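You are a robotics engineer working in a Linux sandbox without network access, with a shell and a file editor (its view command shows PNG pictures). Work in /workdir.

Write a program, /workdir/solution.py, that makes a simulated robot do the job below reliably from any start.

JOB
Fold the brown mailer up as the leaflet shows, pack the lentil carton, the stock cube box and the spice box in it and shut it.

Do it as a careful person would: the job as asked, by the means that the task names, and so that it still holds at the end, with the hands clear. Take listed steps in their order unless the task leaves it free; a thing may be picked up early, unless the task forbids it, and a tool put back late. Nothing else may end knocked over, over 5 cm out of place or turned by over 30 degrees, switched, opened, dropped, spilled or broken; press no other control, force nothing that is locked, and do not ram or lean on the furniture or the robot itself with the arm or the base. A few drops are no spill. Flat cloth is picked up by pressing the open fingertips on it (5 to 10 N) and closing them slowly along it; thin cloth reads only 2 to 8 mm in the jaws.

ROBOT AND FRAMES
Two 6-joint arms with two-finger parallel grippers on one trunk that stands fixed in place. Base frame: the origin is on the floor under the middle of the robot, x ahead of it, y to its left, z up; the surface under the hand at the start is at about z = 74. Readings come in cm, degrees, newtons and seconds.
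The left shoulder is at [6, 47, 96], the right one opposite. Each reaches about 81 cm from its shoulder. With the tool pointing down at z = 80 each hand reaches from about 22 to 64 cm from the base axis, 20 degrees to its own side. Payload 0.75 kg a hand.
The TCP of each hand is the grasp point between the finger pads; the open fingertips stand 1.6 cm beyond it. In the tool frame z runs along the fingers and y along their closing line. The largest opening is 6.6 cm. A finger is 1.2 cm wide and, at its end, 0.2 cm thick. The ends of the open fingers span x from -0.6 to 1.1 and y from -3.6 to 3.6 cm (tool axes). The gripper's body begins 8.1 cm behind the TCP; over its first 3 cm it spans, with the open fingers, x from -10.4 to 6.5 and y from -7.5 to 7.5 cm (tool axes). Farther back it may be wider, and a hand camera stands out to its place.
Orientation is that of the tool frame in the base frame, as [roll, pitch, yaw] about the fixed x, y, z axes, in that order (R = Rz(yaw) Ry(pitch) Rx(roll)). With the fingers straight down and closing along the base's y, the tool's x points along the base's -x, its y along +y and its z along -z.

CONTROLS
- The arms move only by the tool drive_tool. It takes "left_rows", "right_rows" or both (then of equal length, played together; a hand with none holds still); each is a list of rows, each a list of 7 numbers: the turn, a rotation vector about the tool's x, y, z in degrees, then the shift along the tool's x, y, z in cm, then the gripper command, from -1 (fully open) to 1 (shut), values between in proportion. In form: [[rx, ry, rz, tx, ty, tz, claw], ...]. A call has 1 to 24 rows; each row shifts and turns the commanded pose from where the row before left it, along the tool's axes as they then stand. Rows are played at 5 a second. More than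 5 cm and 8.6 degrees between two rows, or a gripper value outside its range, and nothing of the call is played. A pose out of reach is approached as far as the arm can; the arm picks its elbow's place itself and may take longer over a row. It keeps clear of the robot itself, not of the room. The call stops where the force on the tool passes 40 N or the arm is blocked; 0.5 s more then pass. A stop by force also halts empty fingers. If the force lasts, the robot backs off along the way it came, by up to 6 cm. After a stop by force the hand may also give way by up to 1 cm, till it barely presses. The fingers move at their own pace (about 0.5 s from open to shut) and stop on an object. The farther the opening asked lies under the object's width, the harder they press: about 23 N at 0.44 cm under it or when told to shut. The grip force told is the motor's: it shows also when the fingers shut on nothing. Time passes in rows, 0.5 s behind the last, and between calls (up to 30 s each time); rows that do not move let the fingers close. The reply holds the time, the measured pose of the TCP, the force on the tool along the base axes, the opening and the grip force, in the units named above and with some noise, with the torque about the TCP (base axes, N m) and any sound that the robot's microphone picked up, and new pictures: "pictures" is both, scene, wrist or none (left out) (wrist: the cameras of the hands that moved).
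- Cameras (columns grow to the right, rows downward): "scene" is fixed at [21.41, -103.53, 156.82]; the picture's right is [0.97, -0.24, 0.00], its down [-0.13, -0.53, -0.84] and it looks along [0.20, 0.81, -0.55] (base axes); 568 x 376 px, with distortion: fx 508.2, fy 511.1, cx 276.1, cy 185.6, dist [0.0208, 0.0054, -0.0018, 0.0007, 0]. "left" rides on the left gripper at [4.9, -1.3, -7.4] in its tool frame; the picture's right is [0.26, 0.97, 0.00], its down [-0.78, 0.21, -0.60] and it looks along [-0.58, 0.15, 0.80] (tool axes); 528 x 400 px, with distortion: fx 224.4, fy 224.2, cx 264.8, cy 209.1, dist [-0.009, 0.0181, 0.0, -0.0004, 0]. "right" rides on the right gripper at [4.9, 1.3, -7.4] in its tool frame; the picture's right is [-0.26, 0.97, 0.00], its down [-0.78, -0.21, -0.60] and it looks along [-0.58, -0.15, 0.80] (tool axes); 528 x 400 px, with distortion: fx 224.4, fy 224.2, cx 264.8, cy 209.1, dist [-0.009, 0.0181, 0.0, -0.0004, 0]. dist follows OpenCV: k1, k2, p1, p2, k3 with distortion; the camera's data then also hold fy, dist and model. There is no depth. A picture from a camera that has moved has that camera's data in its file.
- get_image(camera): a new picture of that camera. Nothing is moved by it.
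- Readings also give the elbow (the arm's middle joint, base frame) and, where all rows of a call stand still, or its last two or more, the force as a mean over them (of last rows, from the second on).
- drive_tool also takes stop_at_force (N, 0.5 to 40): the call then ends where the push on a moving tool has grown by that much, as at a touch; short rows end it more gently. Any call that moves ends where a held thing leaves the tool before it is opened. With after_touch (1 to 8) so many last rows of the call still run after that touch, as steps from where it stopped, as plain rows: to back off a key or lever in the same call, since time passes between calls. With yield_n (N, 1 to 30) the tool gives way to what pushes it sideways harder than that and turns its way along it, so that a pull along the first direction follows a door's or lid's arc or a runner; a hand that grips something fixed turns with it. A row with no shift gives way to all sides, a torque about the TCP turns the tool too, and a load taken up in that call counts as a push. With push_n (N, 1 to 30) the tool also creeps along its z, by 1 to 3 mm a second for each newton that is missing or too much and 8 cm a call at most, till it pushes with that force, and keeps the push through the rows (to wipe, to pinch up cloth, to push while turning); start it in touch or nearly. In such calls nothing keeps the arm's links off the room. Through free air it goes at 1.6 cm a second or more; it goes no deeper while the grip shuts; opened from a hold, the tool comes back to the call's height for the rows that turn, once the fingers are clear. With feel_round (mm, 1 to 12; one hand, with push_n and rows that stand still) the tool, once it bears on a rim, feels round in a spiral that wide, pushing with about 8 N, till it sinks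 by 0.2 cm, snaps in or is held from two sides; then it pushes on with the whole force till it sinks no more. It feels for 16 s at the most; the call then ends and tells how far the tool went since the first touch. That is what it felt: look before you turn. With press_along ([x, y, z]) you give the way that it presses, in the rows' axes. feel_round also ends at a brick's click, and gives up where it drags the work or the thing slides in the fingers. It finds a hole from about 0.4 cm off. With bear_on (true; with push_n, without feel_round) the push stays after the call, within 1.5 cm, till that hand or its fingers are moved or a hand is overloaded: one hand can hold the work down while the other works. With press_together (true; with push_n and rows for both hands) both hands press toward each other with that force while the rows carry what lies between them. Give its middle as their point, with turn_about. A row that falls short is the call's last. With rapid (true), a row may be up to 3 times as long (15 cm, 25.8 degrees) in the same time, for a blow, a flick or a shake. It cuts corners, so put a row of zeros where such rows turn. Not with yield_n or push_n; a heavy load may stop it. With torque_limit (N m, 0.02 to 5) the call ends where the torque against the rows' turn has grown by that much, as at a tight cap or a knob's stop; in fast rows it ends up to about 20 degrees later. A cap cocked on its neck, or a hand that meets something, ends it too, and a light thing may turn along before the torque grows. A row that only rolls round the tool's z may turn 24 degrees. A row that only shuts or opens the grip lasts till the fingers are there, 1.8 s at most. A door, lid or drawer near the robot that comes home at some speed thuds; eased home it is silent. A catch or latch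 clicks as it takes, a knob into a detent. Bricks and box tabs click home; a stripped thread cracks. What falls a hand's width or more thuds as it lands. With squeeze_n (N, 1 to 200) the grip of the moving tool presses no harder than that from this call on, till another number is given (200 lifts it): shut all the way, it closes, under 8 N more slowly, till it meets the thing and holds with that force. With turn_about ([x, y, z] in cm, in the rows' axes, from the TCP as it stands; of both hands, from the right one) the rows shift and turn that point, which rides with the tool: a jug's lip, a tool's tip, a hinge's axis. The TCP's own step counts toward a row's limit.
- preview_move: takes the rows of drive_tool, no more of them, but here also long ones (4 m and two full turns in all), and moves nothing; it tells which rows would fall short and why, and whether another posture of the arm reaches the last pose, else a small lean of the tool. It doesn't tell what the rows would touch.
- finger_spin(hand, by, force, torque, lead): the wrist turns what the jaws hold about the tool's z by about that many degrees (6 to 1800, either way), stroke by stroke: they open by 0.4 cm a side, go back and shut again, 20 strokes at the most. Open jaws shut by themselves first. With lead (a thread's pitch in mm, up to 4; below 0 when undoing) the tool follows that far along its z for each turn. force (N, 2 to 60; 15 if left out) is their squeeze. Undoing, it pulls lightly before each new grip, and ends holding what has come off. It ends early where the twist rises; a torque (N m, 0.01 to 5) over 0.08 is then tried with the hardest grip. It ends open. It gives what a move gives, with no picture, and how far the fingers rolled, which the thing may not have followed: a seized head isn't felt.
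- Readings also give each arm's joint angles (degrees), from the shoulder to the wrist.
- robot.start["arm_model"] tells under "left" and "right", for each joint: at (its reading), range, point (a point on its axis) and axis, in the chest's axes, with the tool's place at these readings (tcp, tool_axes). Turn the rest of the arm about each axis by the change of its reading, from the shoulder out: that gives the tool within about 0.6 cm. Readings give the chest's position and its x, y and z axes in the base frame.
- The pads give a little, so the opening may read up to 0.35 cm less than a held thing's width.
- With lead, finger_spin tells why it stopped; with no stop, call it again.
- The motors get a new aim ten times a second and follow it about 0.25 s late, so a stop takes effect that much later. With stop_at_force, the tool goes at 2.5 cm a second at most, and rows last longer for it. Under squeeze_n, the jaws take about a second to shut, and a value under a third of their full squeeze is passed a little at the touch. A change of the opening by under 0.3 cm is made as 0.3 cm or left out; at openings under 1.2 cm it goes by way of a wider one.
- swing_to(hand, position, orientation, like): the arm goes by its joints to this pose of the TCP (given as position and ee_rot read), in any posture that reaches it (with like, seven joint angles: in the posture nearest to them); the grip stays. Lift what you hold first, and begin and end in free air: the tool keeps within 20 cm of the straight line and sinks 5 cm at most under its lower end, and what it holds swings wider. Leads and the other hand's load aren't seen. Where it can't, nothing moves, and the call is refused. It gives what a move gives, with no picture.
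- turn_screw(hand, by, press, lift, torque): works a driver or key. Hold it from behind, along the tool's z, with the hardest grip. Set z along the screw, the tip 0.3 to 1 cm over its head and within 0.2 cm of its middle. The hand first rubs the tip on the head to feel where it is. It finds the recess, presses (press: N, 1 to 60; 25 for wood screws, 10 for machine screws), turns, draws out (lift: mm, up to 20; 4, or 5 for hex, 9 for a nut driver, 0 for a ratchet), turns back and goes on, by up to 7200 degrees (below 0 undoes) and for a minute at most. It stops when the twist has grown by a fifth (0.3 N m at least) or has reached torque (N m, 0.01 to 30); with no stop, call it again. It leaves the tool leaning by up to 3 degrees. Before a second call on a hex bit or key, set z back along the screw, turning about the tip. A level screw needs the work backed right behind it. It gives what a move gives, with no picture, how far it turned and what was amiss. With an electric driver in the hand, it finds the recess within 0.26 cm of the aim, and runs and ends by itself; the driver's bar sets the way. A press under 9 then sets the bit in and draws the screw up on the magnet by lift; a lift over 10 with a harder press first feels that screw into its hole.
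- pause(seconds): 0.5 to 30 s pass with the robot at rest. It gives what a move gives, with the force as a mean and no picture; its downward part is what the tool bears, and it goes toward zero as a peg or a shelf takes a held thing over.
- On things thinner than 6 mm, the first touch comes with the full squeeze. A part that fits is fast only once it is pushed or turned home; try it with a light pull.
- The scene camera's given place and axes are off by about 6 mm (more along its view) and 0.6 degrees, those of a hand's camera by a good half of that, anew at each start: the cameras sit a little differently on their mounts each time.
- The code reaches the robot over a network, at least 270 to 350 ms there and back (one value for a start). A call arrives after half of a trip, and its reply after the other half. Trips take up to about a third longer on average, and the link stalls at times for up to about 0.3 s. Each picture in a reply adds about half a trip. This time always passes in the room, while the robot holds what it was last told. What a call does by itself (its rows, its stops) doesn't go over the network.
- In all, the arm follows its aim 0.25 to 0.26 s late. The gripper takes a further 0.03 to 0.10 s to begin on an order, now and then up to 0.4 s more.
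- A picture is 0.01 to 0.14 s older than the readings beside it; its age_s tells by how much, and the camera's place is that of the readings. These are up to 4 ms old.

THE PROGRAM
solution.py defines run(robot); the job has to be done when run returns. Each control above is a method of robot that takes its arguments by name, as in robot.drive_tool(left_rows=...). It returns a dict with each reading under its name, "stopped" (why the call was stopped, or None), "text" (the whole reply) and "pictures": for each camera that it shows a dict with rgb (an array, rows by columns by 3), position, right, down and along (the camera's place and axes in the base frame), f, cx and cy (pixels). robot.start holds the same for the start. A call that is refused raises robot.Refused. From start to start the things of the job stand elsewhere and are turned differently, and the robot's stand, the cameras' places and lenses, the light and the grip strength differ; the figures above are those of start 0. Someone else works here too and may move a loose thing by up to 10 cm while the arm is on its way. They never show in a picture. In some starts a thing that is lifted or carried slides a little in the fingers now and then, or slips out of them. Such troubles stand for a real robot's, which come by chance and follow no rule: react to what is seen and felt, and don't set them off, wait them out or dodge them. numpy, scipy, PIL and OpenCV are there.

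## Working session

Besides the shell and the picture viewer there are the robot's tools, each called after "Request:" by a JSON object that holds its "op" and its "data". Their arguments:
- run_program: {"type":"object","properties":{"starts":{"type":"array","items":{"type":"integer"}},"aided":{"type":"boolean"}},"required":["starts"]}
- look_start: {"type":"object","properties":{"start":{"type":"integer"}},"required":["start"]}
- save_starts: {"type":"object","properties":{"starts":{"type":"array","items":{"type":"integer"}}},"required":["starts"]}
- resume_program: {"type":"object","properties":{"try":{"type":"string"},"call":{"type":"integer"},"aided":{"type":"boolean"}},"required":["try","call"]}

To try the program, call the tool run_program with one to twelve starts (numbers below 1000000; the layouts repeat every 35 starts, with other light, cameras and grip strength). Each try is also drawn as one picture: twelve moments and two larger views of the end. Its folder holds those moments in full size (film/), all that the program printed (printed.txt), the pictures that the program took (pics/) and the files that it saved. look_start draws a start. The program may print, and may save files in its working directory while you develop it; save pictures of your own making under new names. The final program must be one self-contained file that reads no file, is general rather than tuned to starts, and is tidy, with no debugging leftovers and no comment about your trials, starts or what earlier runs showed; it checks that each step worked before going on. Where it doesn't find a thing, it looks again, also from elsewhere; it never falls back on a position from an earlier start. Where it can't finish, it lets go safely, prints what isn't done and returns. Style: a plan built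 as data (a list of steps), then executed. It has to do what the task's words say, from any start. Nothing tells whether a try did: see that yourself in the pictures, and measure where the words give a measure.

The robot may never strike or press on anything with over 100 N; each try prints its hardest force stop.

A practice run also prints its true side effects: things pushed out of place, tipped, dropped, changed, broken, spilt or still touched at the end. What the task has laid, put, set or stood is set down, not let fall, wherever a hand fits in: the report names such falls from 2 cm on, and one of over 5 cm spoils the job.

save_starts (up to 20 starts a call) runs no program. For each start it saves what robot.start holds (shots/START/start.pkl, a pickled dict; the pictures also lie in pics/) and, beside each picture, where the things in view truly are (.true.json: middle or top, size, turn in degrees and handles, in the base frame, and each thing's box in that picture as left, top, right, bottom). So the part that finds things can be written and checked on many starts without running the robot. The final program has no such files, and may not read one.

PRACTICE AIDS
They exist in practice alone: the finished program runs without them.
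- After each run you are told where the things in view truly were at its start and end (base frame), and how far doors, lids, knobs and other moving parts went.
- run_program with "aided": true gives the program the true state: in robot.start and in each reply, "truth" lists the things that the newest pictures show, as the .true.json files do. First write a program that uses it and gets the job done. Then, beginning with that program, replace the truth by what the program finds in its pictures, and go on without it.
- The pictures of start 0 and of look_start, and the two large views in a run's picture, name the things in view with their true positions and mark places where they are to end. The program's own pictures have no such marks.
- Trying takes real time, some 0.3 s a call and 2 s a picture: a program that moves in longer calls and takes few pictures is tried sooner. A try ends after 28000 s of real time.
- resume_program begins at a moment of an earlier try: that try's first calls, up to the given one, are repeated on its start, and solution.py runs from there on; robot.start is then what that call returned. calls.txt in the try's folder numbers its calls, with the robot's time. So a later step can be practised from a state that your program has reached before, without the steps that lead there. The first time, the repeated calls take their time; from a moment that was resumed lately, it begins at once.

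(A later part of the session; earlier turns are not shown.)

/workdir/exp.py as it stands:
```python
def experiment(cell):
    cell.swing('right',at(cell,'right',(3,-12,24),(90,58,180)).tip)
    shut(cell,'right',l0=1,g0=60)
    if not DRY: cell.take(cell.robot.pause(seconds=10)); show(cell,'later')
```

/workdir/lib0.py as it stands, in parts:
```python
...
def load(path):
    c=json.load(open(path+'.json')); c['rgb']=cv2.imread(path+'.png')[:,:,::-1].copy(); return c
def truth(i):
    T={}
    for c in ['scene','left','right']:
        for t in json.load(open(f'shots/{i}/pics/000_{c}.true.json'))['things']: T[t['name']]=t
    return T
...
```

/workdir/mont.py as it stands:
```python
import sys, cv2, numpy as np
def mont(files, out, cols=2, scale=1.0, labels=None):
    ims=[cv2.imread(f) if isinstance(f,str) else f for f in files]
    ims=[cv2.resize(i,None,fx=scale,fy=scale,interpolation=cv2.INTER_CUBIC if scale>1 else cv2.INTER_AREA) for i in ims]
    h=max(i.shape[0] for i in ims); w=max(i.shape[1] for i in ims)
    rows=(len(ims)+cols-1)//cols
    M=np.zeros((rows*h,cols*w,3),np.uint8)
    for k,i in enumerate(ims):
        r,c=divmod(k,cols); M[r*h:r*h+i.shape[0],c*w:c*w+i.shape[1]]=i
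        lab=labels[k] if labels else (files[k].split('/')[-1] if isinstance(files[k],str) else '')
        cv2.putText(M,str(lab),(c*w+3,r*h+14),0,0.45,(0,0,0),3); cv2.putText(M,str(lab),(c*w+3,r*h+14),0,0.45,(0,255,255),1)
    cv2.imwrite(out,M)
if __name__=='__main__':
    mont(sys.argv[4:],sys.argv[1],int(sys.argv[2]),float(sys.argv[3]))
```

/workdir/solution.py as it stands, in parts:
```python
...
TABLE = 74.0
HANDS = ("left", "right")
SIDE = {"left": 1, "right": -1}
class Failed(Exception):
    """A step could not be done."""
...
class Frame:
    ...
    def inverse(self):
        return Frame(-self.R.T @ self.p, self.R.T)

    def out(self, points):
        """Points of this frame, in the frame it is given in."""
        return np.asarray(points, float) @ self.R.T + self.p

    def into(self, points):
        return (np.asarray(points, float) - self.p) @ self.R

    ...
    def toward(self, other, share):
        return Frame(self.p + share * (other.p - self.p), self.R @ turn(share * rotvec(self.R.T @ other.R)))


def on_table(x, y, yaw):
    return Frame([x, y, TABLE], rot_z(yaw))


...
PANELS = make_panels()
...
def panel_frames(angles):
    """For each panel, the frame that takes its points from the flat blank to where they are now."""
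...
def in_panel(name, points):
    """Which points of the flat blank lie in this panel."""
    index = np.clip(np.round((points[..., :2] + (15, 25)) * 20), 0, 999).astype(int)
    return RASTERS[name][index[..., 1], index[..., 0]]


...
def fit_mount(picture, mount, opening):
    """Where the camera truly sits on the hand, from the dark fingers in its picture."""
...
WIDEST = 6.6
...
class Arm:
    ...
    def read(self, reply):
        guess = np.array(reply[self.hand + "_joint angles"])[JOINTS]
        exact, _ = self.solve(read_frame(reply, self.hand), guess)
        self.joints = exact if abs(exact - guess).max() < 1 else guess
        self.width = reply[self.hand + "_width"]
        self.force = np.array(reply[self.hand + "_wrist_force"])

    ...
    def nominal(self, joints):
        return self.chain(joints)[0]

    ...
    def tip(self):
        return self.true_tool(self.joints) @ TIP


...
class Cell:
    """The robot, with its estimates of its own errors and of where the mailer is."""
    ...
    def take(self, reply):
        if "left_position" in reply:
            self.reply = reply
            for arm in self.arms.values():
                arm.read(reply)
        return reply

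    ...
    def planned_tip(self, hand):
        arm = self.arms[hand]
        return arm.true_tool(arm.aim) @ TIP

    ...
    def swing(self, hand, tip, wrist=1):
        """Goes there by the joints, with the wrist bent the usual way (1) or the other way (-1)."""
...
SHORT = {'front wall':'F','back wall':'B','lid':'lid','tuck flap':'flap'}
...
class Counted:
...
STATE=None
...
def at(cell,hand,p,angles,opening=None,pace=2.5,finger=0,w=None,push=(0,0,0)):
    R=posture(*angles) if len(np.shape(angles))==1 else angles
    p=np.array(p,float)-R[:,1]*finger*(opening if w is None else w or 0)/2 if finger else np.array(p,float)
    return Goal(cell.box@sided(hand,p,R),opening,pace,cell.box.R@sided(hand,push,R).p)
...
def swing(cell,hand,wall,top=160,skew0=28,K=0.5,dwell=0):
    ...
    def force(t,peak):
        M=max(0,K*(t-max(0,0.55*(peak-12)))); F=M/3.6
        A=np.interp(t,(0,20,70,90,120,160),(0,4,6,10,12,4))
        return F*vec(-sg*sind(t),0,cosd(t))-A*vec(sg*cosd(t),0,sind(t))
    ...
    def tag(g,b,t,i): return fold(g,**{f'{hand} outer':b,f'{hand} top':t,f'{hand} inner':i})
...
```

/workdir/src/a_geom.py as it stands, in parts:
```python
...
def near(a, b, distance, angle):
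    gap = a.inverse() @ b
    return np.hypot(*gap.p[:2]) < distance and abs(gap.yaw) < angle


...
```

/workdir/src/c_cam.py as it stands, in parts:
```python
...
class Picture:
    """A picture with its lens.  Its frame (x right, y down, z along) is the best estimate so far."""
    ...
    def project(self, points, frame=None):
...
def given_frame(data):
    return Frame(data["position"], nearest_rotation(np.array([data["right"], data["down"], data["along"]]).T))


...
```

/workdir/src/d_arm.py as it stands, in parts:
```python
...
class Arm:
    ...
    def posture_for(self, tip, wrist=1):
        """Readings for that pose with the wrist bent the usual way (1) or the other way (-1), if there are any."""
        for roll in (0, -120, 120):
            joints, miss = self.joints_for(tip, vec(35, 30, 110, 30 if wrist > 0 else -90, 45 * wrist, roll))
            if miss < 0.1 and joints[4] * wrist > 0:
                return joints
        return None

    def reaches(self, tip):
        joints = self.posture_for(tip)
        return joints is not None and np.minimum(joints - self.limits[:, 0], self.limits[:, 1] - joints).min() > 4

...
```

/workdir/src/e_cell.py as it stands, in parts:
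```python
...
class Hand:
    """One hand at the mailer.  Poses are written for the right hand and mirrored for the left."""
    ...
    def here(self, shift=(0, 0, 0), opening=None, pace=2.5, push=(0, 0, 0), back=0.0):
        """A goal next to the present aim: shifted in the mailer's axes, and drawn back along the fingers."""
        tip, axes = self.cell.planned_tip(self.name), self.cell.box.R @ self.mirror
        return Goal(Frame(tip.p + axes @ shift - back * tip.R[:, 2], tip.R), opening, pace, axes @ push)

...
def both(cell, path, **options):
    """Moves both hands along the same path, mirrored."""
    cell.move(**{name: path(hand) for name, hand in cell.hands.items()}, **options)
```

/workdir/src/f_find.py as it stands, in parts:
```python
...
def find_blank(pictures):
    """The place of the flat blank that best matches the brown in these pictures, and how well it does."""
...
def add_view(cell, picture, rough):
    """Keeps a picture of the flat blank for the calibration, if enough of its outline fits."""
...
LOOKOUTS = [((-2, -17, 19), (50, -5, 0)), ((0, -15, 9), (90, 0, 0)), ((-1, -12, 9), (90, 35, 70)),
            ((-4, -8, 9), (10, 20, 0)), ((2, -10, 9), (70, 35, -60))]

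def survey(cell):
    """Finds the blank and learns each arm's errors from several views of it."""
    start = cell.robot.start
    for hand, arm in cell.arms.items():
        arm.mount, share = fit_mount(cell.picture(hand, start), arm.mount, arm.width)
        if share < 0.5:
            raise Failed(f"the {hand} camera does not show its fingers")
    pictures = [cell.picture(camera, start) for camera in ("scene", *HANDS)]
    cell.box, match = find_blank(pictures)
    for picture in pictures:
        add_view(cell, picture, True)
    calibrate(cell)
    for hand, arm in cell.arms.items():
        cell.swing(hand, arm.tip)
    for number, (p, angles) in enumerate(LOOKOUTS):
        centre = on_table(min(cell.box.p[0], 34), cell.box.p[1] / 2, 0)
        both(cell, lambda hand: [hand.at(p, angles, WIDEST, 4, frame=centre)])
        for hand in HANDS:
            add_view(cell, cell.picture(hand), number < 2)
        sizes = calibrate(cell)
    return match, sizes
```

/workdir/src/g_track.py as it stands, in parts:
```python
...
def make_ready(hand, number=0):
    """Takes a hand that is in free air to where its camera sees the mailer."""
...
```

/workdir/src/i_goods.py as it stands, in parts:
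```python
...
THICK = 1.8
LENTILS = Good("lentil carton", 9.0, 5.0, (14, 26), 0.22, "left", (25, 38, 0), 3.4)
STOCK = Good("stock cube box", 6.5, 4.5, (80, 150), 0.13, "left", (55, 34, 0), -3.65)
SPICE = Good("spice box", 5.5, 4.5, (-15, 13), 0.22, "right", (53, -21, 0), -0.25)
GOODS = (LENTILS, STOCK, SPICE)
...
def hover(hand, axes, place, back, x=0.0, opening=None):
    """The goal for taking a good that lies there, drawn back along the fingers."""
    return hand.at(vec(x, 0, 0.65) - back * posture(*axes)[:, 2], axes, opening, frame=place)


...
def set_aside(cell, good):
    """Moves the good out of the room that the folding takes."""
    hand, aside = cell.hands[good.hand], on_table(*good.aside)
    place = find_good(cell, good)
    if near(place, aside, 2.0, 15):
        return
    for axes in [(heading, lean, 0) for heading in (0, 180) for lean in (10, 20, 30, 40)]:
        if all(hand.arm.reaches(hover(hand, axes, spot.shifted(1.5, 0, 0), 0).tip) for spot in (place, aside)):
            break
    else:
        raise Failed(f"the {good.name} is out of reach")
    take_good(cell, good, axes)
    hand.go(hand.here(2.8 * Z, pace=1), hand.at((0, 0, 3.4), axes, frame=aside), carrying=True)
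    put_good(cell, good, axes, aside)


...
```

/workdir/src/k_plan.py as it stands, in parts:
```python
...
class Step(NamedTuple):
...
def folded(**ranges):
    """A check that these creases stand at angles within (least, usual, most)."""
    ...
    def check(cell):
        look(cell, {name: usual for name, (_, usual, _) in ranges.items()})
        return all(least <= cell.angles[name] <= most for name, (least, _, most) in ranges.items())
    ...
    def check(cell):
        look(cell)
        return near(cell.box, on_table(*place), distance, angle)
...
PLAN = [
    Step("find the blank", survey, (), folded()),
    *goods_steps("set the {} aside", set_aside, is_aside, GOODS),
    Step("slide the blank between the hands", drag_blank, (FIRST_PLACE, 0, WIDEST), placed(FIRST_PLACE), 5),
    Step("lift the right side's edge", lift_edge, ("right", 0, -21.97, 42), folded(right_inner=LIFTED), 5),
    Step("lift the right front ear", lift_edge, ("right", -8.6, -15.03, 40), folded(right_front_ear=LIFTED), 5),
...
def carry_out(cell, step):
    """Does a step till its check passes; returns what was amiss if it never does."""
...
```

```bash
cd /workdir && ls runs/053_start14/pics | head -5; python3 - <<'E'
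p='src/f_find.py'; s=open(p).read()
a=s.index('def survey(')
s=s[:a]+'''def survey(cell):
    """Finds the blank and learns each arm's errors from several views of it."""
    cell.views = []
    for hand, arm in cell.arms.items():
        arm.mount, share = fit_mount(cell.picture(hand), arm.mount, arm.width)
        if share < 0.5:
            raise Failed(f"the {hand} camera does not show its fingers")
    pictures = [cell.picture(camera) for camera in ("scene", *HANDS)]
    cell.box, _ = find_blank(pictures)
    for picture in pictures:
        add_view(cell, picture, True)
    calibrate(cell)
    for hand, arm in cell.arms.items():
        cell.swing(hand, arm.tip)
    for number, (p, angles) in enumerate(LOOKOUTS):
        centre = on_table(min(cell.box.p[0], 34), cell.box.p[1] / 2, 0)
        both(cell, lambda hand: [hand.at(p, angles, WIDEST, 4, frame=centre)])
        for hand in HANDS:
            add_view(cell, cell.picture(hand), number < 2)
        calibrate(cell)
    both(cell, lambda hand: [hand.here((0, -6, 6))])


def is_surveyed(cell):
    """Whether the blank still lies where it did while the arms were calibrated on it."""
    before = cell.box
    look(cell)
    return near(before, cell.box, 0.5, 1.5)
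'''
open(p,'w').write(s)
p='src/k_plan.py'; s=open(p).read()
s=s.replace('survey, (), folded())','survey, (), is_surveyed)')
open(p,'w').write(s)
E
cat > src/dev.py <<'E'


# ================= dev harness
import pickle, traceback, base64, zlib, io
np.set_printoptions(linewidth=200, suppress=True, precision=1)
LOG = []; LINES = []; STATE = None; FIRST = 0; LAST = 99; HOOK = None
LONG = {'front wall':'front','back wall':'back','lid':'lid','tuck flap':'flap'}; SHORT = {'front':'F','back':'B','lid':'lid','flap':'flap'}
for _h in HANDS:
    for _a,_b,_c in (('front ear','fe','front ear'),('back ear','be','back ear'),('outer wall','o','outer'),('wall top','t','top'),('inner wall','i','inner'),('lid wing','w','wing')):
        SHORT[_h+' '+_c]=_h[0].upper()+_b; LONG[_h+' '+_a]=_h+' '+_c
def note(*a): LINES.append(' '.join(map(str,a)))
class Counted:
    def __init__(s,robot,n): s.r,s.n,s.start,s.Refused,s.T,s.tag=robot,n,robot.start,robot.Refused,{},''
    def __getattr__(s,k):
        f=getattr(s.r,k)
        def g(**a):
            try: r=f(**a)
            except s.Refused as e: s.n+=1; note('    refused',k,str(e)[:150]); raise
            s.n+=1; i=r['text'].find('heard:')
            if i>=0: note('    #',s.n,r['text'][i:i+60].split('\n')[0])
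            if r.get('stopped'): note('    #',s.n,'STOP',r['stopped'][:110],[f.name+':'+str(f.lineno) for f in traceback.extract_stack()[-7:-1] if f.name not in('go','move','play','both')][-2:])
            s.T.update(truth_of(r))
            return r
        return g
def truth_of(reply): return {t['name']:t for t in reply.get('truth',[])}
def true_box(T):
    m=T.get('brown mailer')
    if not m: return None
    ys=[m['yaw']+90]
    for k,off in (('front wall',-90),('back wall',90),('left outer wall',0),('right outer wall',180)):
        t=T.get('brown mailer '+k)
        if t and 'axis' in t: ys.append((np.degrees(np.arctan2(t['axis'][1],t['axis'][0]))+off-ys[0]+180)%360-180+ys[0])
    return on_table(*m['centre'][:2],np.mean(ys))
def true_angles(T): return {v:T['brown mailer '+k]['now'] for k,v in LONG.items() if 'brown mailer '+k in T}
_picture=Cell.picture
def picture(cell,camera,reply=None):
    r=reply or cell.take(cell.robot.get_image(camera=camera)); pic=_picture(cell,camera,r); d=dict(r['pictures'][camera])
    d['rgb']=cv2.imencode('.png',np.asarray(d['rgb'],np.uint8))[1]
    LOG.append(dict(n=cell.robot.n,tag=cell.robot.tag,by=traceback.extract_stack()[-2].name,cam=camera,data=d,frame=(pic.frame.p,pic.frame.R),box=cell.box and (cell.box.p,cell.box.R),truth=truth_of(r),angles=dict(cell.angles),
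        gauge=(cell.gauge.p,cell.gauge.R) if hasattr(cell,'gauge') else None,tips={h:(a.tip.p,a.tip.R,a.width) for h,a in cell.arms.items()}))
    return pic
Cell.picture=picture
_look,_fine,_fit_good,_calibrate=look,fine_fit,fit_good,calibrate
SHARES=[]
def fine_fit(*a):
    r=_fine(*a); SHARES.append(round(float(r[2]),2)); return r
def calibrate(cell):
    cell.sizes=_calibrate(cell)
def look(cell,expected=None,**k):
    cell.robot.T={}; SHARES.clear(); n=len(LOG)
    try: return _look(cell,expected,**k)
    finally:
        for l in LOG[n:]: l['expected']=expected or {}; l['result']=(cell.box.p,cell.box.R,dict(cell.angles))
        T=cell.robot.T; b=true_box(T); A=true_angles(T); s=f'  look {cell.box.p[:2]} {cell.box.yaw:.1f} q{SHARES}'
        if b is not None:
            if not hasattr(cell,'gauge') or cell.robot.tag.startswith('0'): cell.gauge=cell.box@b.inverse(); s+=f' gauge {cell.gauge.out(b.p)[:2]-b.p[:2]} {cell.gauge.yaw:.1f} {cell.sizes.round().astype(int)}'
            e=(cell.gauge@b).inverse()@cell.box; s+=f' err {e.p[:2]} {e.yaw:.1f}'+(f" TILT {T['brown mailer']['tilt']}" if T['brown mailer']['tilt'] else '')
        for n in SHORT:
            est=cell.angles.get(n,0)
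            if n in (expected or {}) or abs(A.get(n,est)-est)>5: s+=f" {SHORT[n]}={est:.0f}"+(f"/{A[n]:.0f}" if n in A else '')
        note(s)
def fit_good(cell,picture,good,guess):
    p,share=_fit_good(cell,picture,good,guess); t=LOG[-1]['truth'].get(good.name); s=f'  {good.name[:5]} {(picture.hand or "scene")[0]} {p.p[:2]} {p.yaw:.0f} s{share:.2f}'
    if p.p[2]>TABLE+0.1: q=cell.box.inverse()@p; s+=f' in {q.p[:2]} {q.yaw:.0f}'
    if t and hasattr(cell,'gauge'): e=(cell.gauge@on_table(*t['centre'][:2],t['yaw']+90)).inverse()@p; s+=f" err {e.p[:2]} {(e.yaw+90)%180-90:.0f}"+(f" TILT {t['tilt']} z{t['centre'][2]}" if t['tilt'] else '')
    note(s); return p,share
def show(cell,tag,cams=('scene',)):
    cell.robot.T={}; old,cell.robot.tag=cell.robot.tag,tag
    for c in cams: cell.picture(c)
    T=cell.robot.T; b=true_box(T); cell.robot.tag=old
    note(f'   [{tag}]',*((f'{(cell.box.inverse()@cell.gauge@b).p[:2]} {(cell.box.inverse()@cell.gauge@b).yaw:.1f} t{T["brown mailer"]["tilt"]}',) if b is not None else ()),*[f'{SHORT[n]}={a:.0f}' for n,a in true_angles(T).items() if abs(a-cell.angles.get(n,0))>3],
      '|',*[f"{h[0]} {cell.box.into(a.tip.p)} e{cell.box.R.T@(a.tip.p-cell.planned_tip(h).p)} w{a.width} F{a.force.round(0)}" for h,a in cell.arms.items() if a.tip.p[2]<86 or h in cams])
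def checkpoint(cell,name):
    d={k:v for k,v in cell.__dict__.items() if k not in('robot','reply','hands','goods')}; d['goods']={g.name:p for g,p in cell.goods.items()}
    class P(pickle.Pickler):
        def persistent_id(s,o):
            if isinstance(o,(Frame,Arm)): return (type(o).__name__,o.__dict__)
    with open(f'state_{name}.pkl','wb') as f: P(f).dump((cell.robot.n,name,d))
def restore(robot,blob):
    global FIRST
    class U(pickle.Unpickler):
        def persistent_load(s,p):
            o=object.__new__(globals()[p[0]]); o.__dict__.update(p[1]); return o
    n,FIRST,d=U(io.BytesIO(zlib.decompress(base64.b64decode(blob)))).load()
    cell=object.__new__(Cell); cell.__dict__.update(d); cell.robot=Counted(robot,n); cell.reply=robot.start; cell.take(robot.start)
    cell.hands={h:Hand(cell,h) for h in HANDS}; cell.goods={g:d['goods'][g.name] for g in GOODS if g.name in d['goods']}
    return cell
_back_off=back_off
def back_off(cell):
    import sys; note('  FAILED:',str(sys.exc_info()[1])[:100]); show(cell,'fail',('scene',*HANDS)); _back_off(cell)
_move=Cell.move; TRACE=set()
def move(cell,**k):
    _move(cell,**k); f=[f for f in traceback.extract_stack() if f.name in TRACE]
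    if f: show(cell,f'{f[-1].name[:4]}{f[-1].lineno}',('scene',*[h for h in HANDS if h in k and 'cams' in TRACE]))
Cell.move=move
def run(robot):
    cell=restore(robot,STATE) if STATE else Cell(Counted(robot,0)); result='done'
    try:
        if HOOK: HOOK(cell)
        for number,step in enumerate(PLAN):
            if not FIRST<=number<=LAST: continue
            checkpoint(cell,number); cell.robot.tag=f'{number}'; note(f'{number} {step.words} #{cell.robot.n}')
            trouble=carry_out(cell,step)
            if trouble: result=f'FAILED at {number} {step.words}: {trouble}'; break
        else: checkpoint(cell,LAST+1); note(f'end #{cell.robot.n}')
    except Exception: result='CRASH '+traceback.format_exc()[-900:]
    print(result); note(result)
    pickle.dump(LOG,open('log.pkl','wb')); open('dev.txt','w').write('\n'.join(LINES)+'\n')
E
cat > build.sh <<'E'
#!/bin/bash
# build.sh [final | [state.pkl]] ; exp.py holds dev settings
cd /workdir
if [ "$1" = final ]; then cat src/[a-z]_*.py > solution.py; else
cat src/[a-z]_*.py src/dev.py exp.py > solution.py
if [ -n "$1" ]; then python3 -c "
import base64,zlib
print();print('STATE=',base64.b64encode(zlib.compress(open('$1','rb').read())))" >> solution.py; fi; fi
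python3 -c "import ast;ast.parse(open('solution.py').read())"
E
echo > exp.py
cat > dry.py <<'E'
"""kinematic dry run of the whole plan: python3 dry.py layout [v]"""
import glob,pickle,sys,traceback,numpy as np,lib0
G={'__name__':'sol'}; exec(''.join(open(f).read() for f in sorted(glob.glob('src/[a-z]_*.py'))),G); globals().update({k:v for k,v in G.items() if not k.startswith('__')})
from scipy.spatial import cKDTree
np.set_printoptions(linewidth=200,suppress=True,precision=1)
def boxpts(x,y,z,d=0.8):
    g=np.stack(np.meshgrid(*[np.linspace(a,b,int(abs(b-a)/d)+2) for a,b in (x,y,z)],indexing='ij'),-1)
    m=np.ones(g.shape[:3],bool); m[1:-1,1:-1,1:-1]=False; return g[m]
BODY={h:dict(rail=boxpts((-3.2,3.2),(-7.5,7.5),(-8.1,-12.5),1.3),cam=boxpts((3.2,6.5),(-SIDE[h]*1.3-2.3,-SIDE[h]*1.3+2.3),(-7,-11),1.3),stalk=boxpts((-10.4,-3),(-1.2,1.2),(-8.1,-11),1.3),wrist=boxpts((-3.2,3.2),(-3.2,3.2),(-12.5,-24),2)) for h in HANDS}
def gripper(hand,w):
    sh=[(x,f*(w/2+y),1.68-d) for f in (-1,1) for d in np.arange(0,8.1,1) for x in (-0.1-0.34*d,0.9+0.21*d) for y in (0.09*d,0.42*d)]
    return dict(finger=np.array(sh),**BODY[hand])
_g=np.stack(np.meshgrid(np.arange(-12,29,0.6),np.arange(-22.4,22.5,0.6)),-1).reshape(-1,2)
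PP={n:np.c_[_g[in_panel(n,_g)],np.full(in_panel(n,_g).sum(),0.15)] for n in PANELS}
def card(box,angles): fr=panel_frames(angles); return box.out(np.concatenate([fr[n].out(PP[n]) for n in PANELS]))
def cyl(p,x,y,r,h): return np.hypot(np.maximum(np.hypot(p[:,0]-x,p[:,1]-y)-r,0),np.maximum(p[:,2]-TABLE-h,0)).min()
def good_gap(p,good,place):
    q=abs(place.into(p)-(0,0,0.9))-(good.length/2,good.width/2,0.9); return np.linalg.norm(np.maximum(q,0),axis=1).min()
def fresh(i=14):
    st=pickle.load(open(f'shots/{i}/start.pkl','rb'))
    class R: start=st; Refused=KeyError
    c=Cell(R); T=lib0.truth(i); m=T['brown mailer']; c.box=on_table(m['centre'][0]+0.8,m['centre'][1],m['yaw']+90)
    c.goods={g:on_table(T[g.name]['centre'][0]+0.8,T[g.name]['centre'][1],T[g.name]['yaw']+90) for g in GOODS}
    return c
def dry(i,verbose=False,steps=range(1,99),limit=1.5):
    cell=fresh(i); worst={}; ctx={}
    def keep(k,d,lim=limit):
        if d<worst.get(k,(lim,))[0]: worst[k]=(d,[f.lineno for f in traceback.extract_stack() if f.filename=='<string>' and f.name not in('go','move','play','both','swing','lift_off')][-1:])
    def test(h,j,w,swing=False):
        a=cell.arms[h]; tool=a.nominal(j); m=np.minimum(j-a.limits[:,0],a.limits[:,1]-j); keep(f'{h[0]}.j{m.argmin()+1}',m.min(),5)
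        if not swing: keep(f'{h[0]}.sing',abs(j[4]),8)
        o=cell.arms['left' if h=='right' else 'right']; op=o.nominal(o.joints).out(np.concatenate(list(gripper(o.hand,o.opening).values()))); P=gripper(h,w)
        if np.linalg.norm(o.nominal(o.joints).p-tool.p)<30: keep('hands',cKDTree(op).query(tool.out(np.concatenate(list(P.values()))))[0].min(),2.5)
        for k,p in P.items():
            p=tool.out(p); n=f'{h[0]}.{k}'+('~' if swing else '')
            if k!='finger' or swing: keep(n+'-table',p[:,2].min()-TABLE,1); keep(n+'-card',ctx['tree'].query(p)[0].min(),limit if swing else 0.8)
            keep(n+'-platform',np.maximum(p[:,0]-17.5,p[:,2]-85).min(),1); keep(n+'-marble',min(cyl(p,40.8,-37,8,3),cyl(p,40.8,-37,3.5,9))); keep(n+'-hub',cyl(p,26.8,-36,5,6)); keep(n+'-cover',cyl(p,35.8,57,10,11))
            for g,pl in cell.goods.items():
                if g not in ctx['args'] or k!='finger': keep(n+'-'+g.name[:5],good_gap(p,g,pl),limit if k!='finger' else 0.6)
    def play(commands,**o):
        for h,fr in commands.items():
            a=cell.arms[h]
            for j,(_,w) in list(zip(ctx[h],fr))[::2]+[(a.aim,fr[-1])]: a.joints=j; a.opening=w; test(h,j,w)
            a.width=a.opening if a.opening>0 else next((g.width for g in ctx['args'] if g in GOODS),6.0)
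            if verbose: print('   ',h[0],len(fr),a.aim.round().astype(int),cell.box.into(a.tip.p))
    for h,a in cell.arms.items():
        def cf(j,lag,push,h=h,a=a): ctx.setdefault(h,[]).append(j); return a.nominal(j)
        a.command_for=cf
    move=cell.move
    def mv(**k): ctx['left']=[];ctx['right']=[]; move(**k)
    def swing_to(hand,like,**k):
        a=cell.arms[hand]; j0,j1=a.joints,np.delete(like,2)
        for s in np.linspace(0,1,12): test(hand,j0+s*(j1-j0),a.opening,True)
        a.joints=j1
        if verbose: print('    swing',hand[0],j1.round().astype(int))
        return dict(stopped=None,text='')
    cell.robot.swing_to=swing_to; cell.play=play; cell.move=mv; cell.settle=lambda *a:None; cell.picture=lambda *a:None
    def look(cell,expected=None):
        cell.angles.update(expected or {}); ctx['tree']=cKDTree(card(cell.box,cell.angles))
        for h in cell.hands.values(): make_ready(h)
    G['look']=look; G['find_good']=lambda c,g:c.goods[g]; G['fit_good']=lambda c,p,g,guess:(guess,1)
    ctx['args']=(); look(cell); worst.clear()
    for n,step in enumerate(PLAN):
        if n not in steps: continue
        ctx['args']=step.arguments; before=cell.box
        try: step.action(cell,*step.arguments); ok=step.check(cell)
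        except Failed as e: ok=f'FAILED {e} {[f.lineno for f in traceback.extract_tb(sys.exc_info()[2])][1:3]}'
        if step.action in (drag_blank,slide_box):
            for s in np.linspace(0,1,6):
                p=card(before.toward(cell.box,s),cell.angles); keep('card-marble',cyl(p,40.8,-37,8,3)); keep('card-hub',cyl(p,26.8,-36,5,6))
                for g,pl in cell.goods.items(): keep('card-'+g.name[:5],good_gap(p,g,pl),3)
        if worst or ok is not True and ok is not np.True_ or verbose: print(i,n,step.words[:24],'' if ok is True or ok is np.True_ else ok,' '.join(f'{k}:{d:.1f}{l}' for k,(d,l) in worst.items()))
        worst.clear()
    return cell
if __name__=='__main__': dry(int(sys.argv[1]),len(sys.argv)>2)
E
./build.sh; time python3 dry.py 14
```

```text
474_scene.json
474_scene.png
477_scene.json
477_scene.png
478_right.json
14 1 set the lentil carton as  l.cam-platform:-0.4[1120]
14 4 slide the blank between   card-spice:0.7[]
14 8 lift the left back ear  l.j2:4.0[1291]
14 9 raise the back wall  l.j6:4.8[1321] l.cam-card:0.1[1329]
14 10 slide the blank outward  l.rail-card:0.3[1263] l.stalk-card:0.2[1263] r.rail-card:0.1[1263]
14 11 raise the front wall  r.cam-card:0.3[1328] r.stalk-card:0.1[1328]
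14 12 fold the right ears in  r.cam-spice:1.3[1346] r.rail-card:0.3[1346]
14 13 fold the left ears in  l.cam-stock:0.7[1346] l.rail-card:0.2[1346] l.cam-lenti:1.2[1346]
14 15 roll the left side in  l.rail-cover:1.0[1395] l.wrist-cover:0.6[1392] l.stalk-card:0.3[1398] hands:0.8[1398]
14 16 roll the right side in  r.rail-marble:1.2[1392] r.stalk-card:0.2[1398]
14 19 pack the lentil carton  l.stalk-platform:-3.7[1107] l.rail-platform:0.8[1100]
14 21 make room between them  r.finger-lenti:0.0[1198] r.finger-stock:0.0[1198]
14 22 pack the spice box  r.finger-lenti:0.0[1121] r.finger-stock:0.0[1121]
14 24 fold the left wing in  r.cam-card:0.5[1462] r.finger-spice:0.0[1463] hands:2.4[1466]
14 25 fold the right wing in  l.cam-card:0.5[1462] l.finger-spice:0.0[1463] hands:2.4[1466]
14 26 shut the lid  r.rail-card:0.5[1501] r.cam-card:0.6[1501]
real	0m8.708s
user	0m8.507s
sys	0m0.119s
```

```bash
cd /workdir && sed -i "s/            keep(n+'-platform'/            if ctx.get('n',0) in range(4,19): LOW.append(p[p[:,2]<TABLE+5])\n            keep(n+'-platform'/; s/^def dry(/LOW=[]\ndef dry(/; s/ctx\['args'\]=step.arguments; before/ctx['n']=n; ctx['args']=step.arguments; before/; s/                p=card(before.toward(cell.box,s),cell.angles); /                p=card(before.toward(cell.box,s),cell.angles); LOW.append(p[p[:,2]<TABLE+3]); /" dry.py && cat > t10.py <<'E'
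from dry import *
import dry as D
import io,contextlib
with contextlib.redirect_stdout(io.StringIO()):
    dry(14,steps=range(1,19))
    for i in (3,7,15,28,33,4): dry(i,steps=[4])
P=np.concatenate(D.LOW); S=9; W=(66,-48); im=np.full((62*S,112*S,3),255,np.uint8)
px=lambda x,y:(int((W[0]-y)*S),int((76-x)*S))
for lo,c in ((5,(200,230,255)),(3.5,(120,180,255)),(2.3,(0,0,220))):
    for p in P[P[:,2]<TABLE+lo]: cv2.circle(im,px(*p[:2]),4,c,-1)
for x,y,r in ((40.8,-37,8),(26.8,-36,5),(35.8,57,10)): cv2.circle(im,px(x,y),r*S,(0,0,0),2)
for g in GOODS: cv2.polylines(im,[np.array([px(*on_table(*g.aside).out((a*g.length/2,b*g.width/2,0))[:2]) for a,b in ((1,1),(1,-1),(-1,-1),(-1,1))])],True,(0,150,0),2)
st=pickle.load(open('shots/14/start.pkl','rb')); d=st['pictures']['scene']; pic=Picture(d,given_frame(d))
x,y=np.meshgrid(76-np.arange(62*S)/S,W[0]-np.arange(112*S)/S,indexing='ij'); q=pic.project(np.stack([x,y,0*x+TABLE],-1)).astype(np.float32)
top=cv2.remap(pic.rgb[...,::-1].astype(np.uint8),q[...,0],q[...,1],cv2.INTER_LINEAR)
im=(0.55*im+0.45*top).astype(np.uint8)
for x in range(20,76,10): cv2.line(im,px(x,66),px(x,-48),(90,90,90),1); cv2.putText(im,str(x),px(x,66),0,0.4,(0,0,0))
for y in range(-40,66,10): cv2.line(im,px(76,y),px(14,y),(90,90,90),1); cv2.putText(im,str(y),px(15,y),0,0.4,(0,0,0))
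cv2.imwrite('v/a.png',im)
E
python3 t10.py
```

```text
(no output)
```

View /workdir/v/a.png

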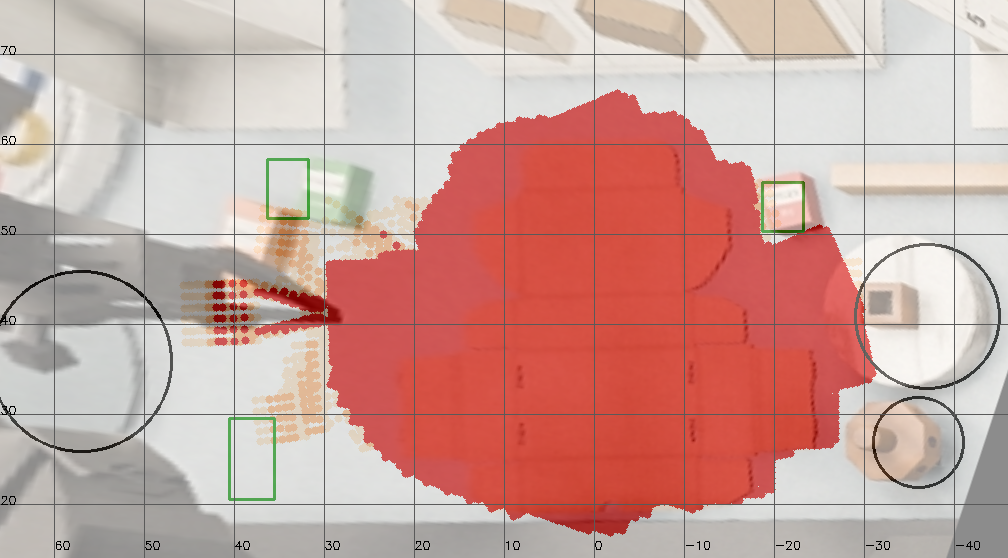

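```bash
cd /workdir && python3 - <<'E'
p='src/i_goods.py'; s=open(p).read()
s=s.replace("(25, 38, 0)","(51, 43, 0)").replace("(55, 34, 0)","(57, 34, 0)").replace("(53, -21, 0)","(58, -21.5, 0)").replace("for lean in (10, 20, 30, 40)","for lean in (30, 20, 40, 10)")
open(p,'w').write(s)
p='src/d_arm.py'; s=open(p).read()
s=s.replace('''        joints = self.posture_for(tip)
        return joints is not None and np.minimum(joints - self.limits[:, 0], self.limits[:, 1] - joints).min() > 4''','''        """Whether that pose lies clear of the joints' limits and of the straight wrist."""
        joints = self.posture_for(tip)
        if joints is None:
            return False
        return joints[4] > 14 and np.minimum(joints - self.limits[:, 0], self.limits[:, 1] - joints).min() > 4''')
open(p,'w').write(s)
E
cat > t11.py <<'E'
from dry import *
for i in range(35): dry(i,steps=range(1,5))
c=fresh(); print(c.arms['left'].limits)
E
python3 t11.py | cut -c1-170;  python3 dry.py 14 | tail -8
```

```text
0 1 set the lentil carton as  l.rail-cover:0.7[1123]
0 4 slide the blank between   card-spice:1.8[]
1 1 set the lentil carton as  l.rail-cover:0.7[1123]
1 4 slide the blank between   l.rail-platform:0.5[1265]
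2 1 set the lentil carton as  l.rail-cover:0.7[1123]
2 4 slide the blank between   l.finger-platform:0.5[1264] l.rail-platform:-0.8[1265]
3 1 set the lentil carton as  l.rail-cover:0.7[1123]
3 4 slide the blank between   card-marble:0.0[]
4 1 set the lentil carton as  l.rail-cover:0.7[1123]
5 1 set the lentil carton as  l.rail-cover:0.7[1123]
5 4 slide the blank between   l.rail-platform:0.4[1265]
6 1 set the lentil carton as  l.rail-cover:0.7[1123]
6 4 slide the blank between   l.rail-platform:0.7[1264]
7 1 set the lentil carton as  l.rail-cover:0.7[1123]
7 3 set the spice box aside FAILED the spice box is out of reach [1139] 
7 4 slide the blank between   r.rail-platform:0.7[1265]
8 1 set the lentil carton as  l.rail-cover:0.7[1123]
8 4 slide the blank between   card-spice:2.8[]
9 1 set the lentil carton as  l.rail-cover:0.7[1123]
10 1 set the lentil carton as  l.rail-cover:0.7[1123]
10 3 set the spice box aside  r.cam-marble:0.4[1103]
11 1 set the lentil carton as  l.rail-cover:0.7[1123]
11 4 slide the blank between   card-spice:2.1[]
12 1 set the lentil carton as  l.rail-cover:0.7[1123]
12 4 slide the blank between   card-marble:0.0[] card-spice:0.9[]
13 1 set the lentil carton as  l.rail-cover:0.7[1123]
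13 2 set the stock cube box a FAILED the stock cube box is out of reach [1139] 
13 4 slide the blank between   l.finger-platform:-0.1[1265] l.cam-platform:0.5[1265] l.rail-platform:-1.4[1265] card-stock:0.0[]
14 1 set the lentil carton as  l.rail-cover:0.7[1123]
15 1 set the lentil carton as  l.rail-cover:0.7[1123]
15 4 slide the blank between   l.rail-platform:0.5[1265] card-marble:0.2[]
16 1 set the lentil carton as  l.rail-cover:0.7[1123]
16 4 slide the blank between   r.finger-platform:1.0[1264] r.rail-platform:-0.3[1264] card-spice:2.2[]
17 1 set the lentil carton as  l.rail-cover:0.7[1123]
18 1 set the lentil carton as  l.rail-cover:0.7[1123]
18 4 slide the blank between   l.finger-platform:0.3[1265] l.rail-platform:-1.2[1265] l.cam-platform:0.8[1265]
19 1 set the lentil carton as  l.rail-cover:0.0[1141] l.wrist-cover:1.1[1123] l.j6:4.4[1123] l.finger-cover:1.3[1126] l.sing:4.7[1126]
20 1 set the lentil carton as  l.rail-cover:0.7[1123]
20 3 set the spice box aside  r.rail-marble:1.4[1109]
20 4 slide the blank between   card-spice:2.3[]
21 1 set the lentil carton as  l.rail-cover:0.7[1123]
22 1 set the lentil carton as  l.rail-cover:0.7[1123]
23 1 set the lentil carton as  l.rail-cover:0.7[1123]
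24 1 set the lentil carton as  l.rail-cover:0.7[1123]
24 4 slide the blank between   card-marble:0.0[]
25 1 set the lentil carton as  l.rail-cover:0.7[1123]
26 1 set the lentil carton as  l.rail-cover:0.7[1123]
27 1 set the lentil carton as  l.rail-cover:0.7[1123]
28 1 set the lentil carton as  l.rail-cover:0.7[1123]
29 1 set the lentil carton as  l.rail-cover:0.7[1123]
30 1 set the lentil carton as  l.rail-cover:0.7[1123]
30 4 slide the blank between   r.rail-platform:-0.1[1265] card-spice:2.0[]
31 1 set the lentil carton as  l.rail-cover:0.7[1123]
31 4 slide the blank between   card-spice:1.2[]
32 1 set the lentil carton as  l.rail-cover:0.7[1123]
32 4 slide the blank between   card-spice:1.7[]
33 1 set the lentil carton as  l.rail-cover:0.7[1123]
33 2 set the stock cube box a FAILED the stock cube box is out of reach [1139] 
33 3 set the spice box aside  r.rail-marble:0.9[1110] r.finger-marble:1.4[1110]
33 4 slide the blank between   card-marble:0.0[] card-spice:1.7[] card-stock:0.0[]
[[-175.  175.]
 [-104.   70.]
 [   2.  178.]
 [-175.  175.]
 [-105.  126.]
 [-175.  175.]]
14 15 roll the left side in  l.rail-cover:1.0[1398] l.wrist-cover:0.6[1395] l.stalk-card:0.3[1401] hands:0.8[1401]
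14 16 roll the right side in  r.rail-marble:1.2[1395] r.stalk-card:0.2[1401]
14 19 pack the lentil carton  l.j6:3.1[1101] l.rail-cover:0.8[1109]
14 21 make room between them  r.finger-lenti:0.0[1201] r.finger-stock:0.0[1201]
14 22 pack the spice box  r.finger-lenti:0.0[1124] r.finger-stock:0.0[1124]
14 24 fold the left wing in  r.cam-card:0.5[1465] r.finger-spice:0.0[1466] hands:2.4[1469]
14 25 fold the right wing in  l.cam-card:0.5[1465] l.finger-spice:0.0[1466] hands:2.4[1469]
14 26 shut the lid  r.rail-card:0.5[1504] r.cam-card:0.6[1504]
```

```bash
cd /workdir && cat > t12.py <<'E'
from dry import *
from mont import mont
ims=[]
for i in (14,3,5,8):
    st=pickle.load(open(f'shots/{i}/start.pkl','rb')); d=st['pictures']['scene']; pic=Picture(d,given_frame(d)); print(i,pic.frame.p)
    S=2; im=cv2.resize(pic.rgb[...,::-1].astype(np.uint8),None,fx=S,fy=S,interpolation=cv2.INTER_CUBIC)
    def line(a,b,c): q=(pic.project(np.array([a,b],float))+0.5)*S; cv2.line(im,tuple(q[0].astype(int).tolist()),tuple(q[1].astype(int).tolist()),c,1)
    for x,y,h in ((62,28,10),(62,45,10),(70,28,10),(40.8,-37,9),(35.8,47,11),(68,10,10),(68,-30,10),(56,-28,3)): line((x,y,74),(x,y,74+h),(0,0,255)); line((x-2,y,74),(x+2,y,74),(255,0,0)); line((x,y-2,74),(x,y+2,74),(255,0,0))
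    ims.append(im[130:752,250:900] if pic.frame.p[1]<0 else im[130:752,230:880])
mont(ims[:1]+[m for m,i in zip(ims,(14,3,5,8)) if pickle.load(open(f'shots/{i}/start.pkl','rb'))['pictures']['scene']['position'][1]>0][:1],'v/a.png',2,1.0,['','']) 
c=fresh(); h=c.hands['left']
for x,y,yaw in ((62.8,11,14),(61.8,12,8),(63.8,10,8),(66,10,0),(62,3,0),(55,0,0)):
    print(x,y,[(hd,l,int(j[2])) for hd in (0,15,30,45) for l in (30,38,45) for j in [h.arm.posture_for(hover(h,(hd,l,0),on_table(x,y,yaw),0).tip)] if j is not None])
E
python3 t12.py
```

```text
14 [  15.5 -100.3  159.7]
3 [ 16.   99.9 150.1]
5 [ 16.1  27.9 171.8]
8 [ 14.2 -89.2 165. ]
62.8 11 [(0, 45, 43), (15, 30, 40), (15, 38, 52), (15, 45, 59), (30, 30, 49), (30, 38, 60), (30, 45, 68), (45, 30, 51), (45, 38, 63), (45, 45, 70)]
61.8 12 [(0, 30, 42), (0, 38, 52), (0, 45, 58), (15, 30, 53), (15, 38, 63), (15, 45, 69), (30, 30, 57), (30, 38, 68), (30, 45, 74), (45, 30, 58), (45, 38, 68), (45, 45, 75)]
63.8 10 [(0, 45, 42), (15, 30, 33), (15, 38, 49), (15, 45, 57), (30, 30, 42), (30, 38, 55), (30, 45, 64), (45, 30, 43), (45, 38, 57), (45, 45, 65)]
66 10 [(0, 45, 41), (15, 38, 42), (15, 45, 53), (30, 38, 47), (30, 45, 57), (45, 38, 44), (45, 45, 54)]
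62 3 [(15, 45, 44), (30, 38, 41), (30, 45, 52), (45, 38, 41), (45, 45, 52)]
55 0 [(0, 45, 43), (15, 30, 37), (15, 38, 50), (15, 45, 58), (30, 30, 45), (30, 38, 58), (30, 45, 66), (45, 30, 48), (45, 38, 60), (45, 45, 68)]
```

View /workdir/v/a.png

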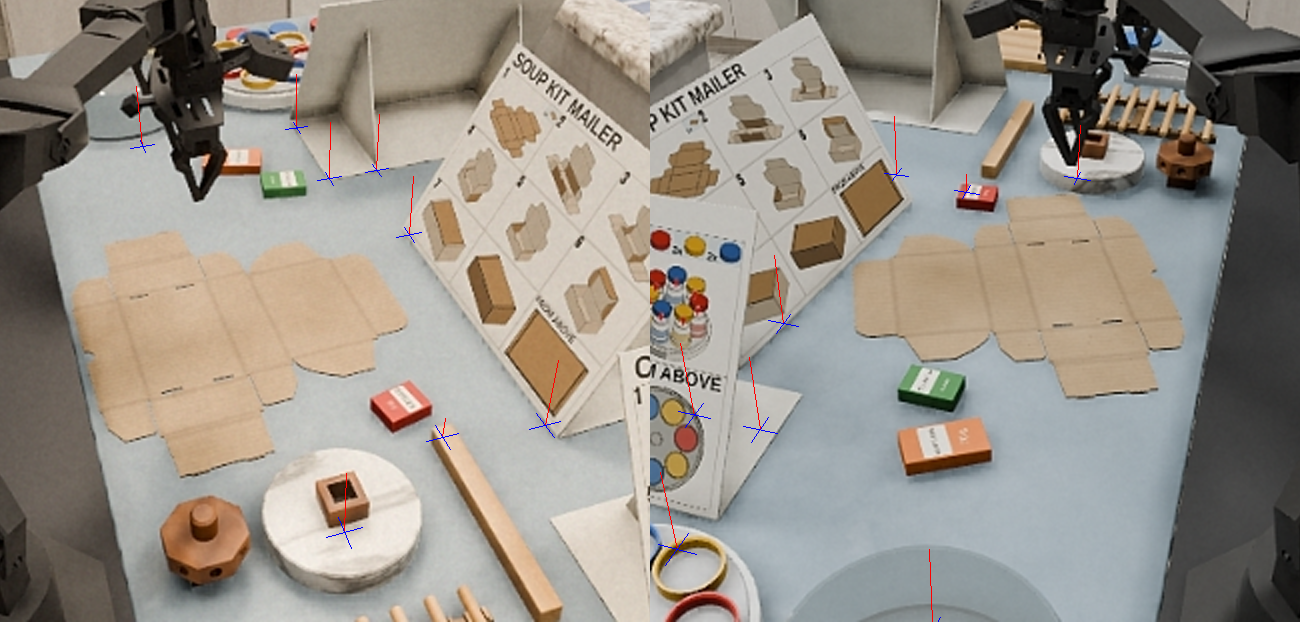

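```bash
cd /workdir && cat > t13.py <<'E'
from dry import *
from mont import mont
ims=[];S=2.15;W=(68,-52)
px=lambda x,y:(int((W[0]-y)*S),int((78-x)*S))
for i in range(35):
    st=pickle.load(open(f'shots/{i}/start.pkl','rb')); d=st['pictures']['scene']; pic=Picture(d,given_frame(d))
    x,y=np.meshgrid(78-np.arange(int(66*S))/S,W[0]-np.arange(int(120*S))/S,indexing='ij'); q=pic.project(np.stack([x,y,0*x+TABLE+1],-1)).astype(np.float32)
    im=cv2.remap(pic.rgb[...,::-1].astype(np.uint8),q[...,0],q[...,1],cv2.INTER_LINEAR)
    for x,y,r in ((40.8,-37,8),(35.8,57,10)): cv2.circle(im,px(x,y),int(r*S),(0,0,255),1)
    cv2.line(im,px(17.5,68),px(17.5,-52),(0,0,255),1); cv2.polylines(im,[np.array([px(70,28),px(62,28),px(62,45)])],False,(0,0,255))
    for g in GOODS: cv2.polylines(im,[np.array([px(*on_table(*g.aside).out((a*g.length/2,b*g.width/2,0))[:2]) for a,b in ((1,1),(1,-1),(-1,-1),(-1,1))])],True,(255,0,0),1)
    ims.append(im)
mont(ims,'v/a.png',5,1.0,[str(i) for i in range(35)])
E
python3 t13.py
```

```text
(no output)
```

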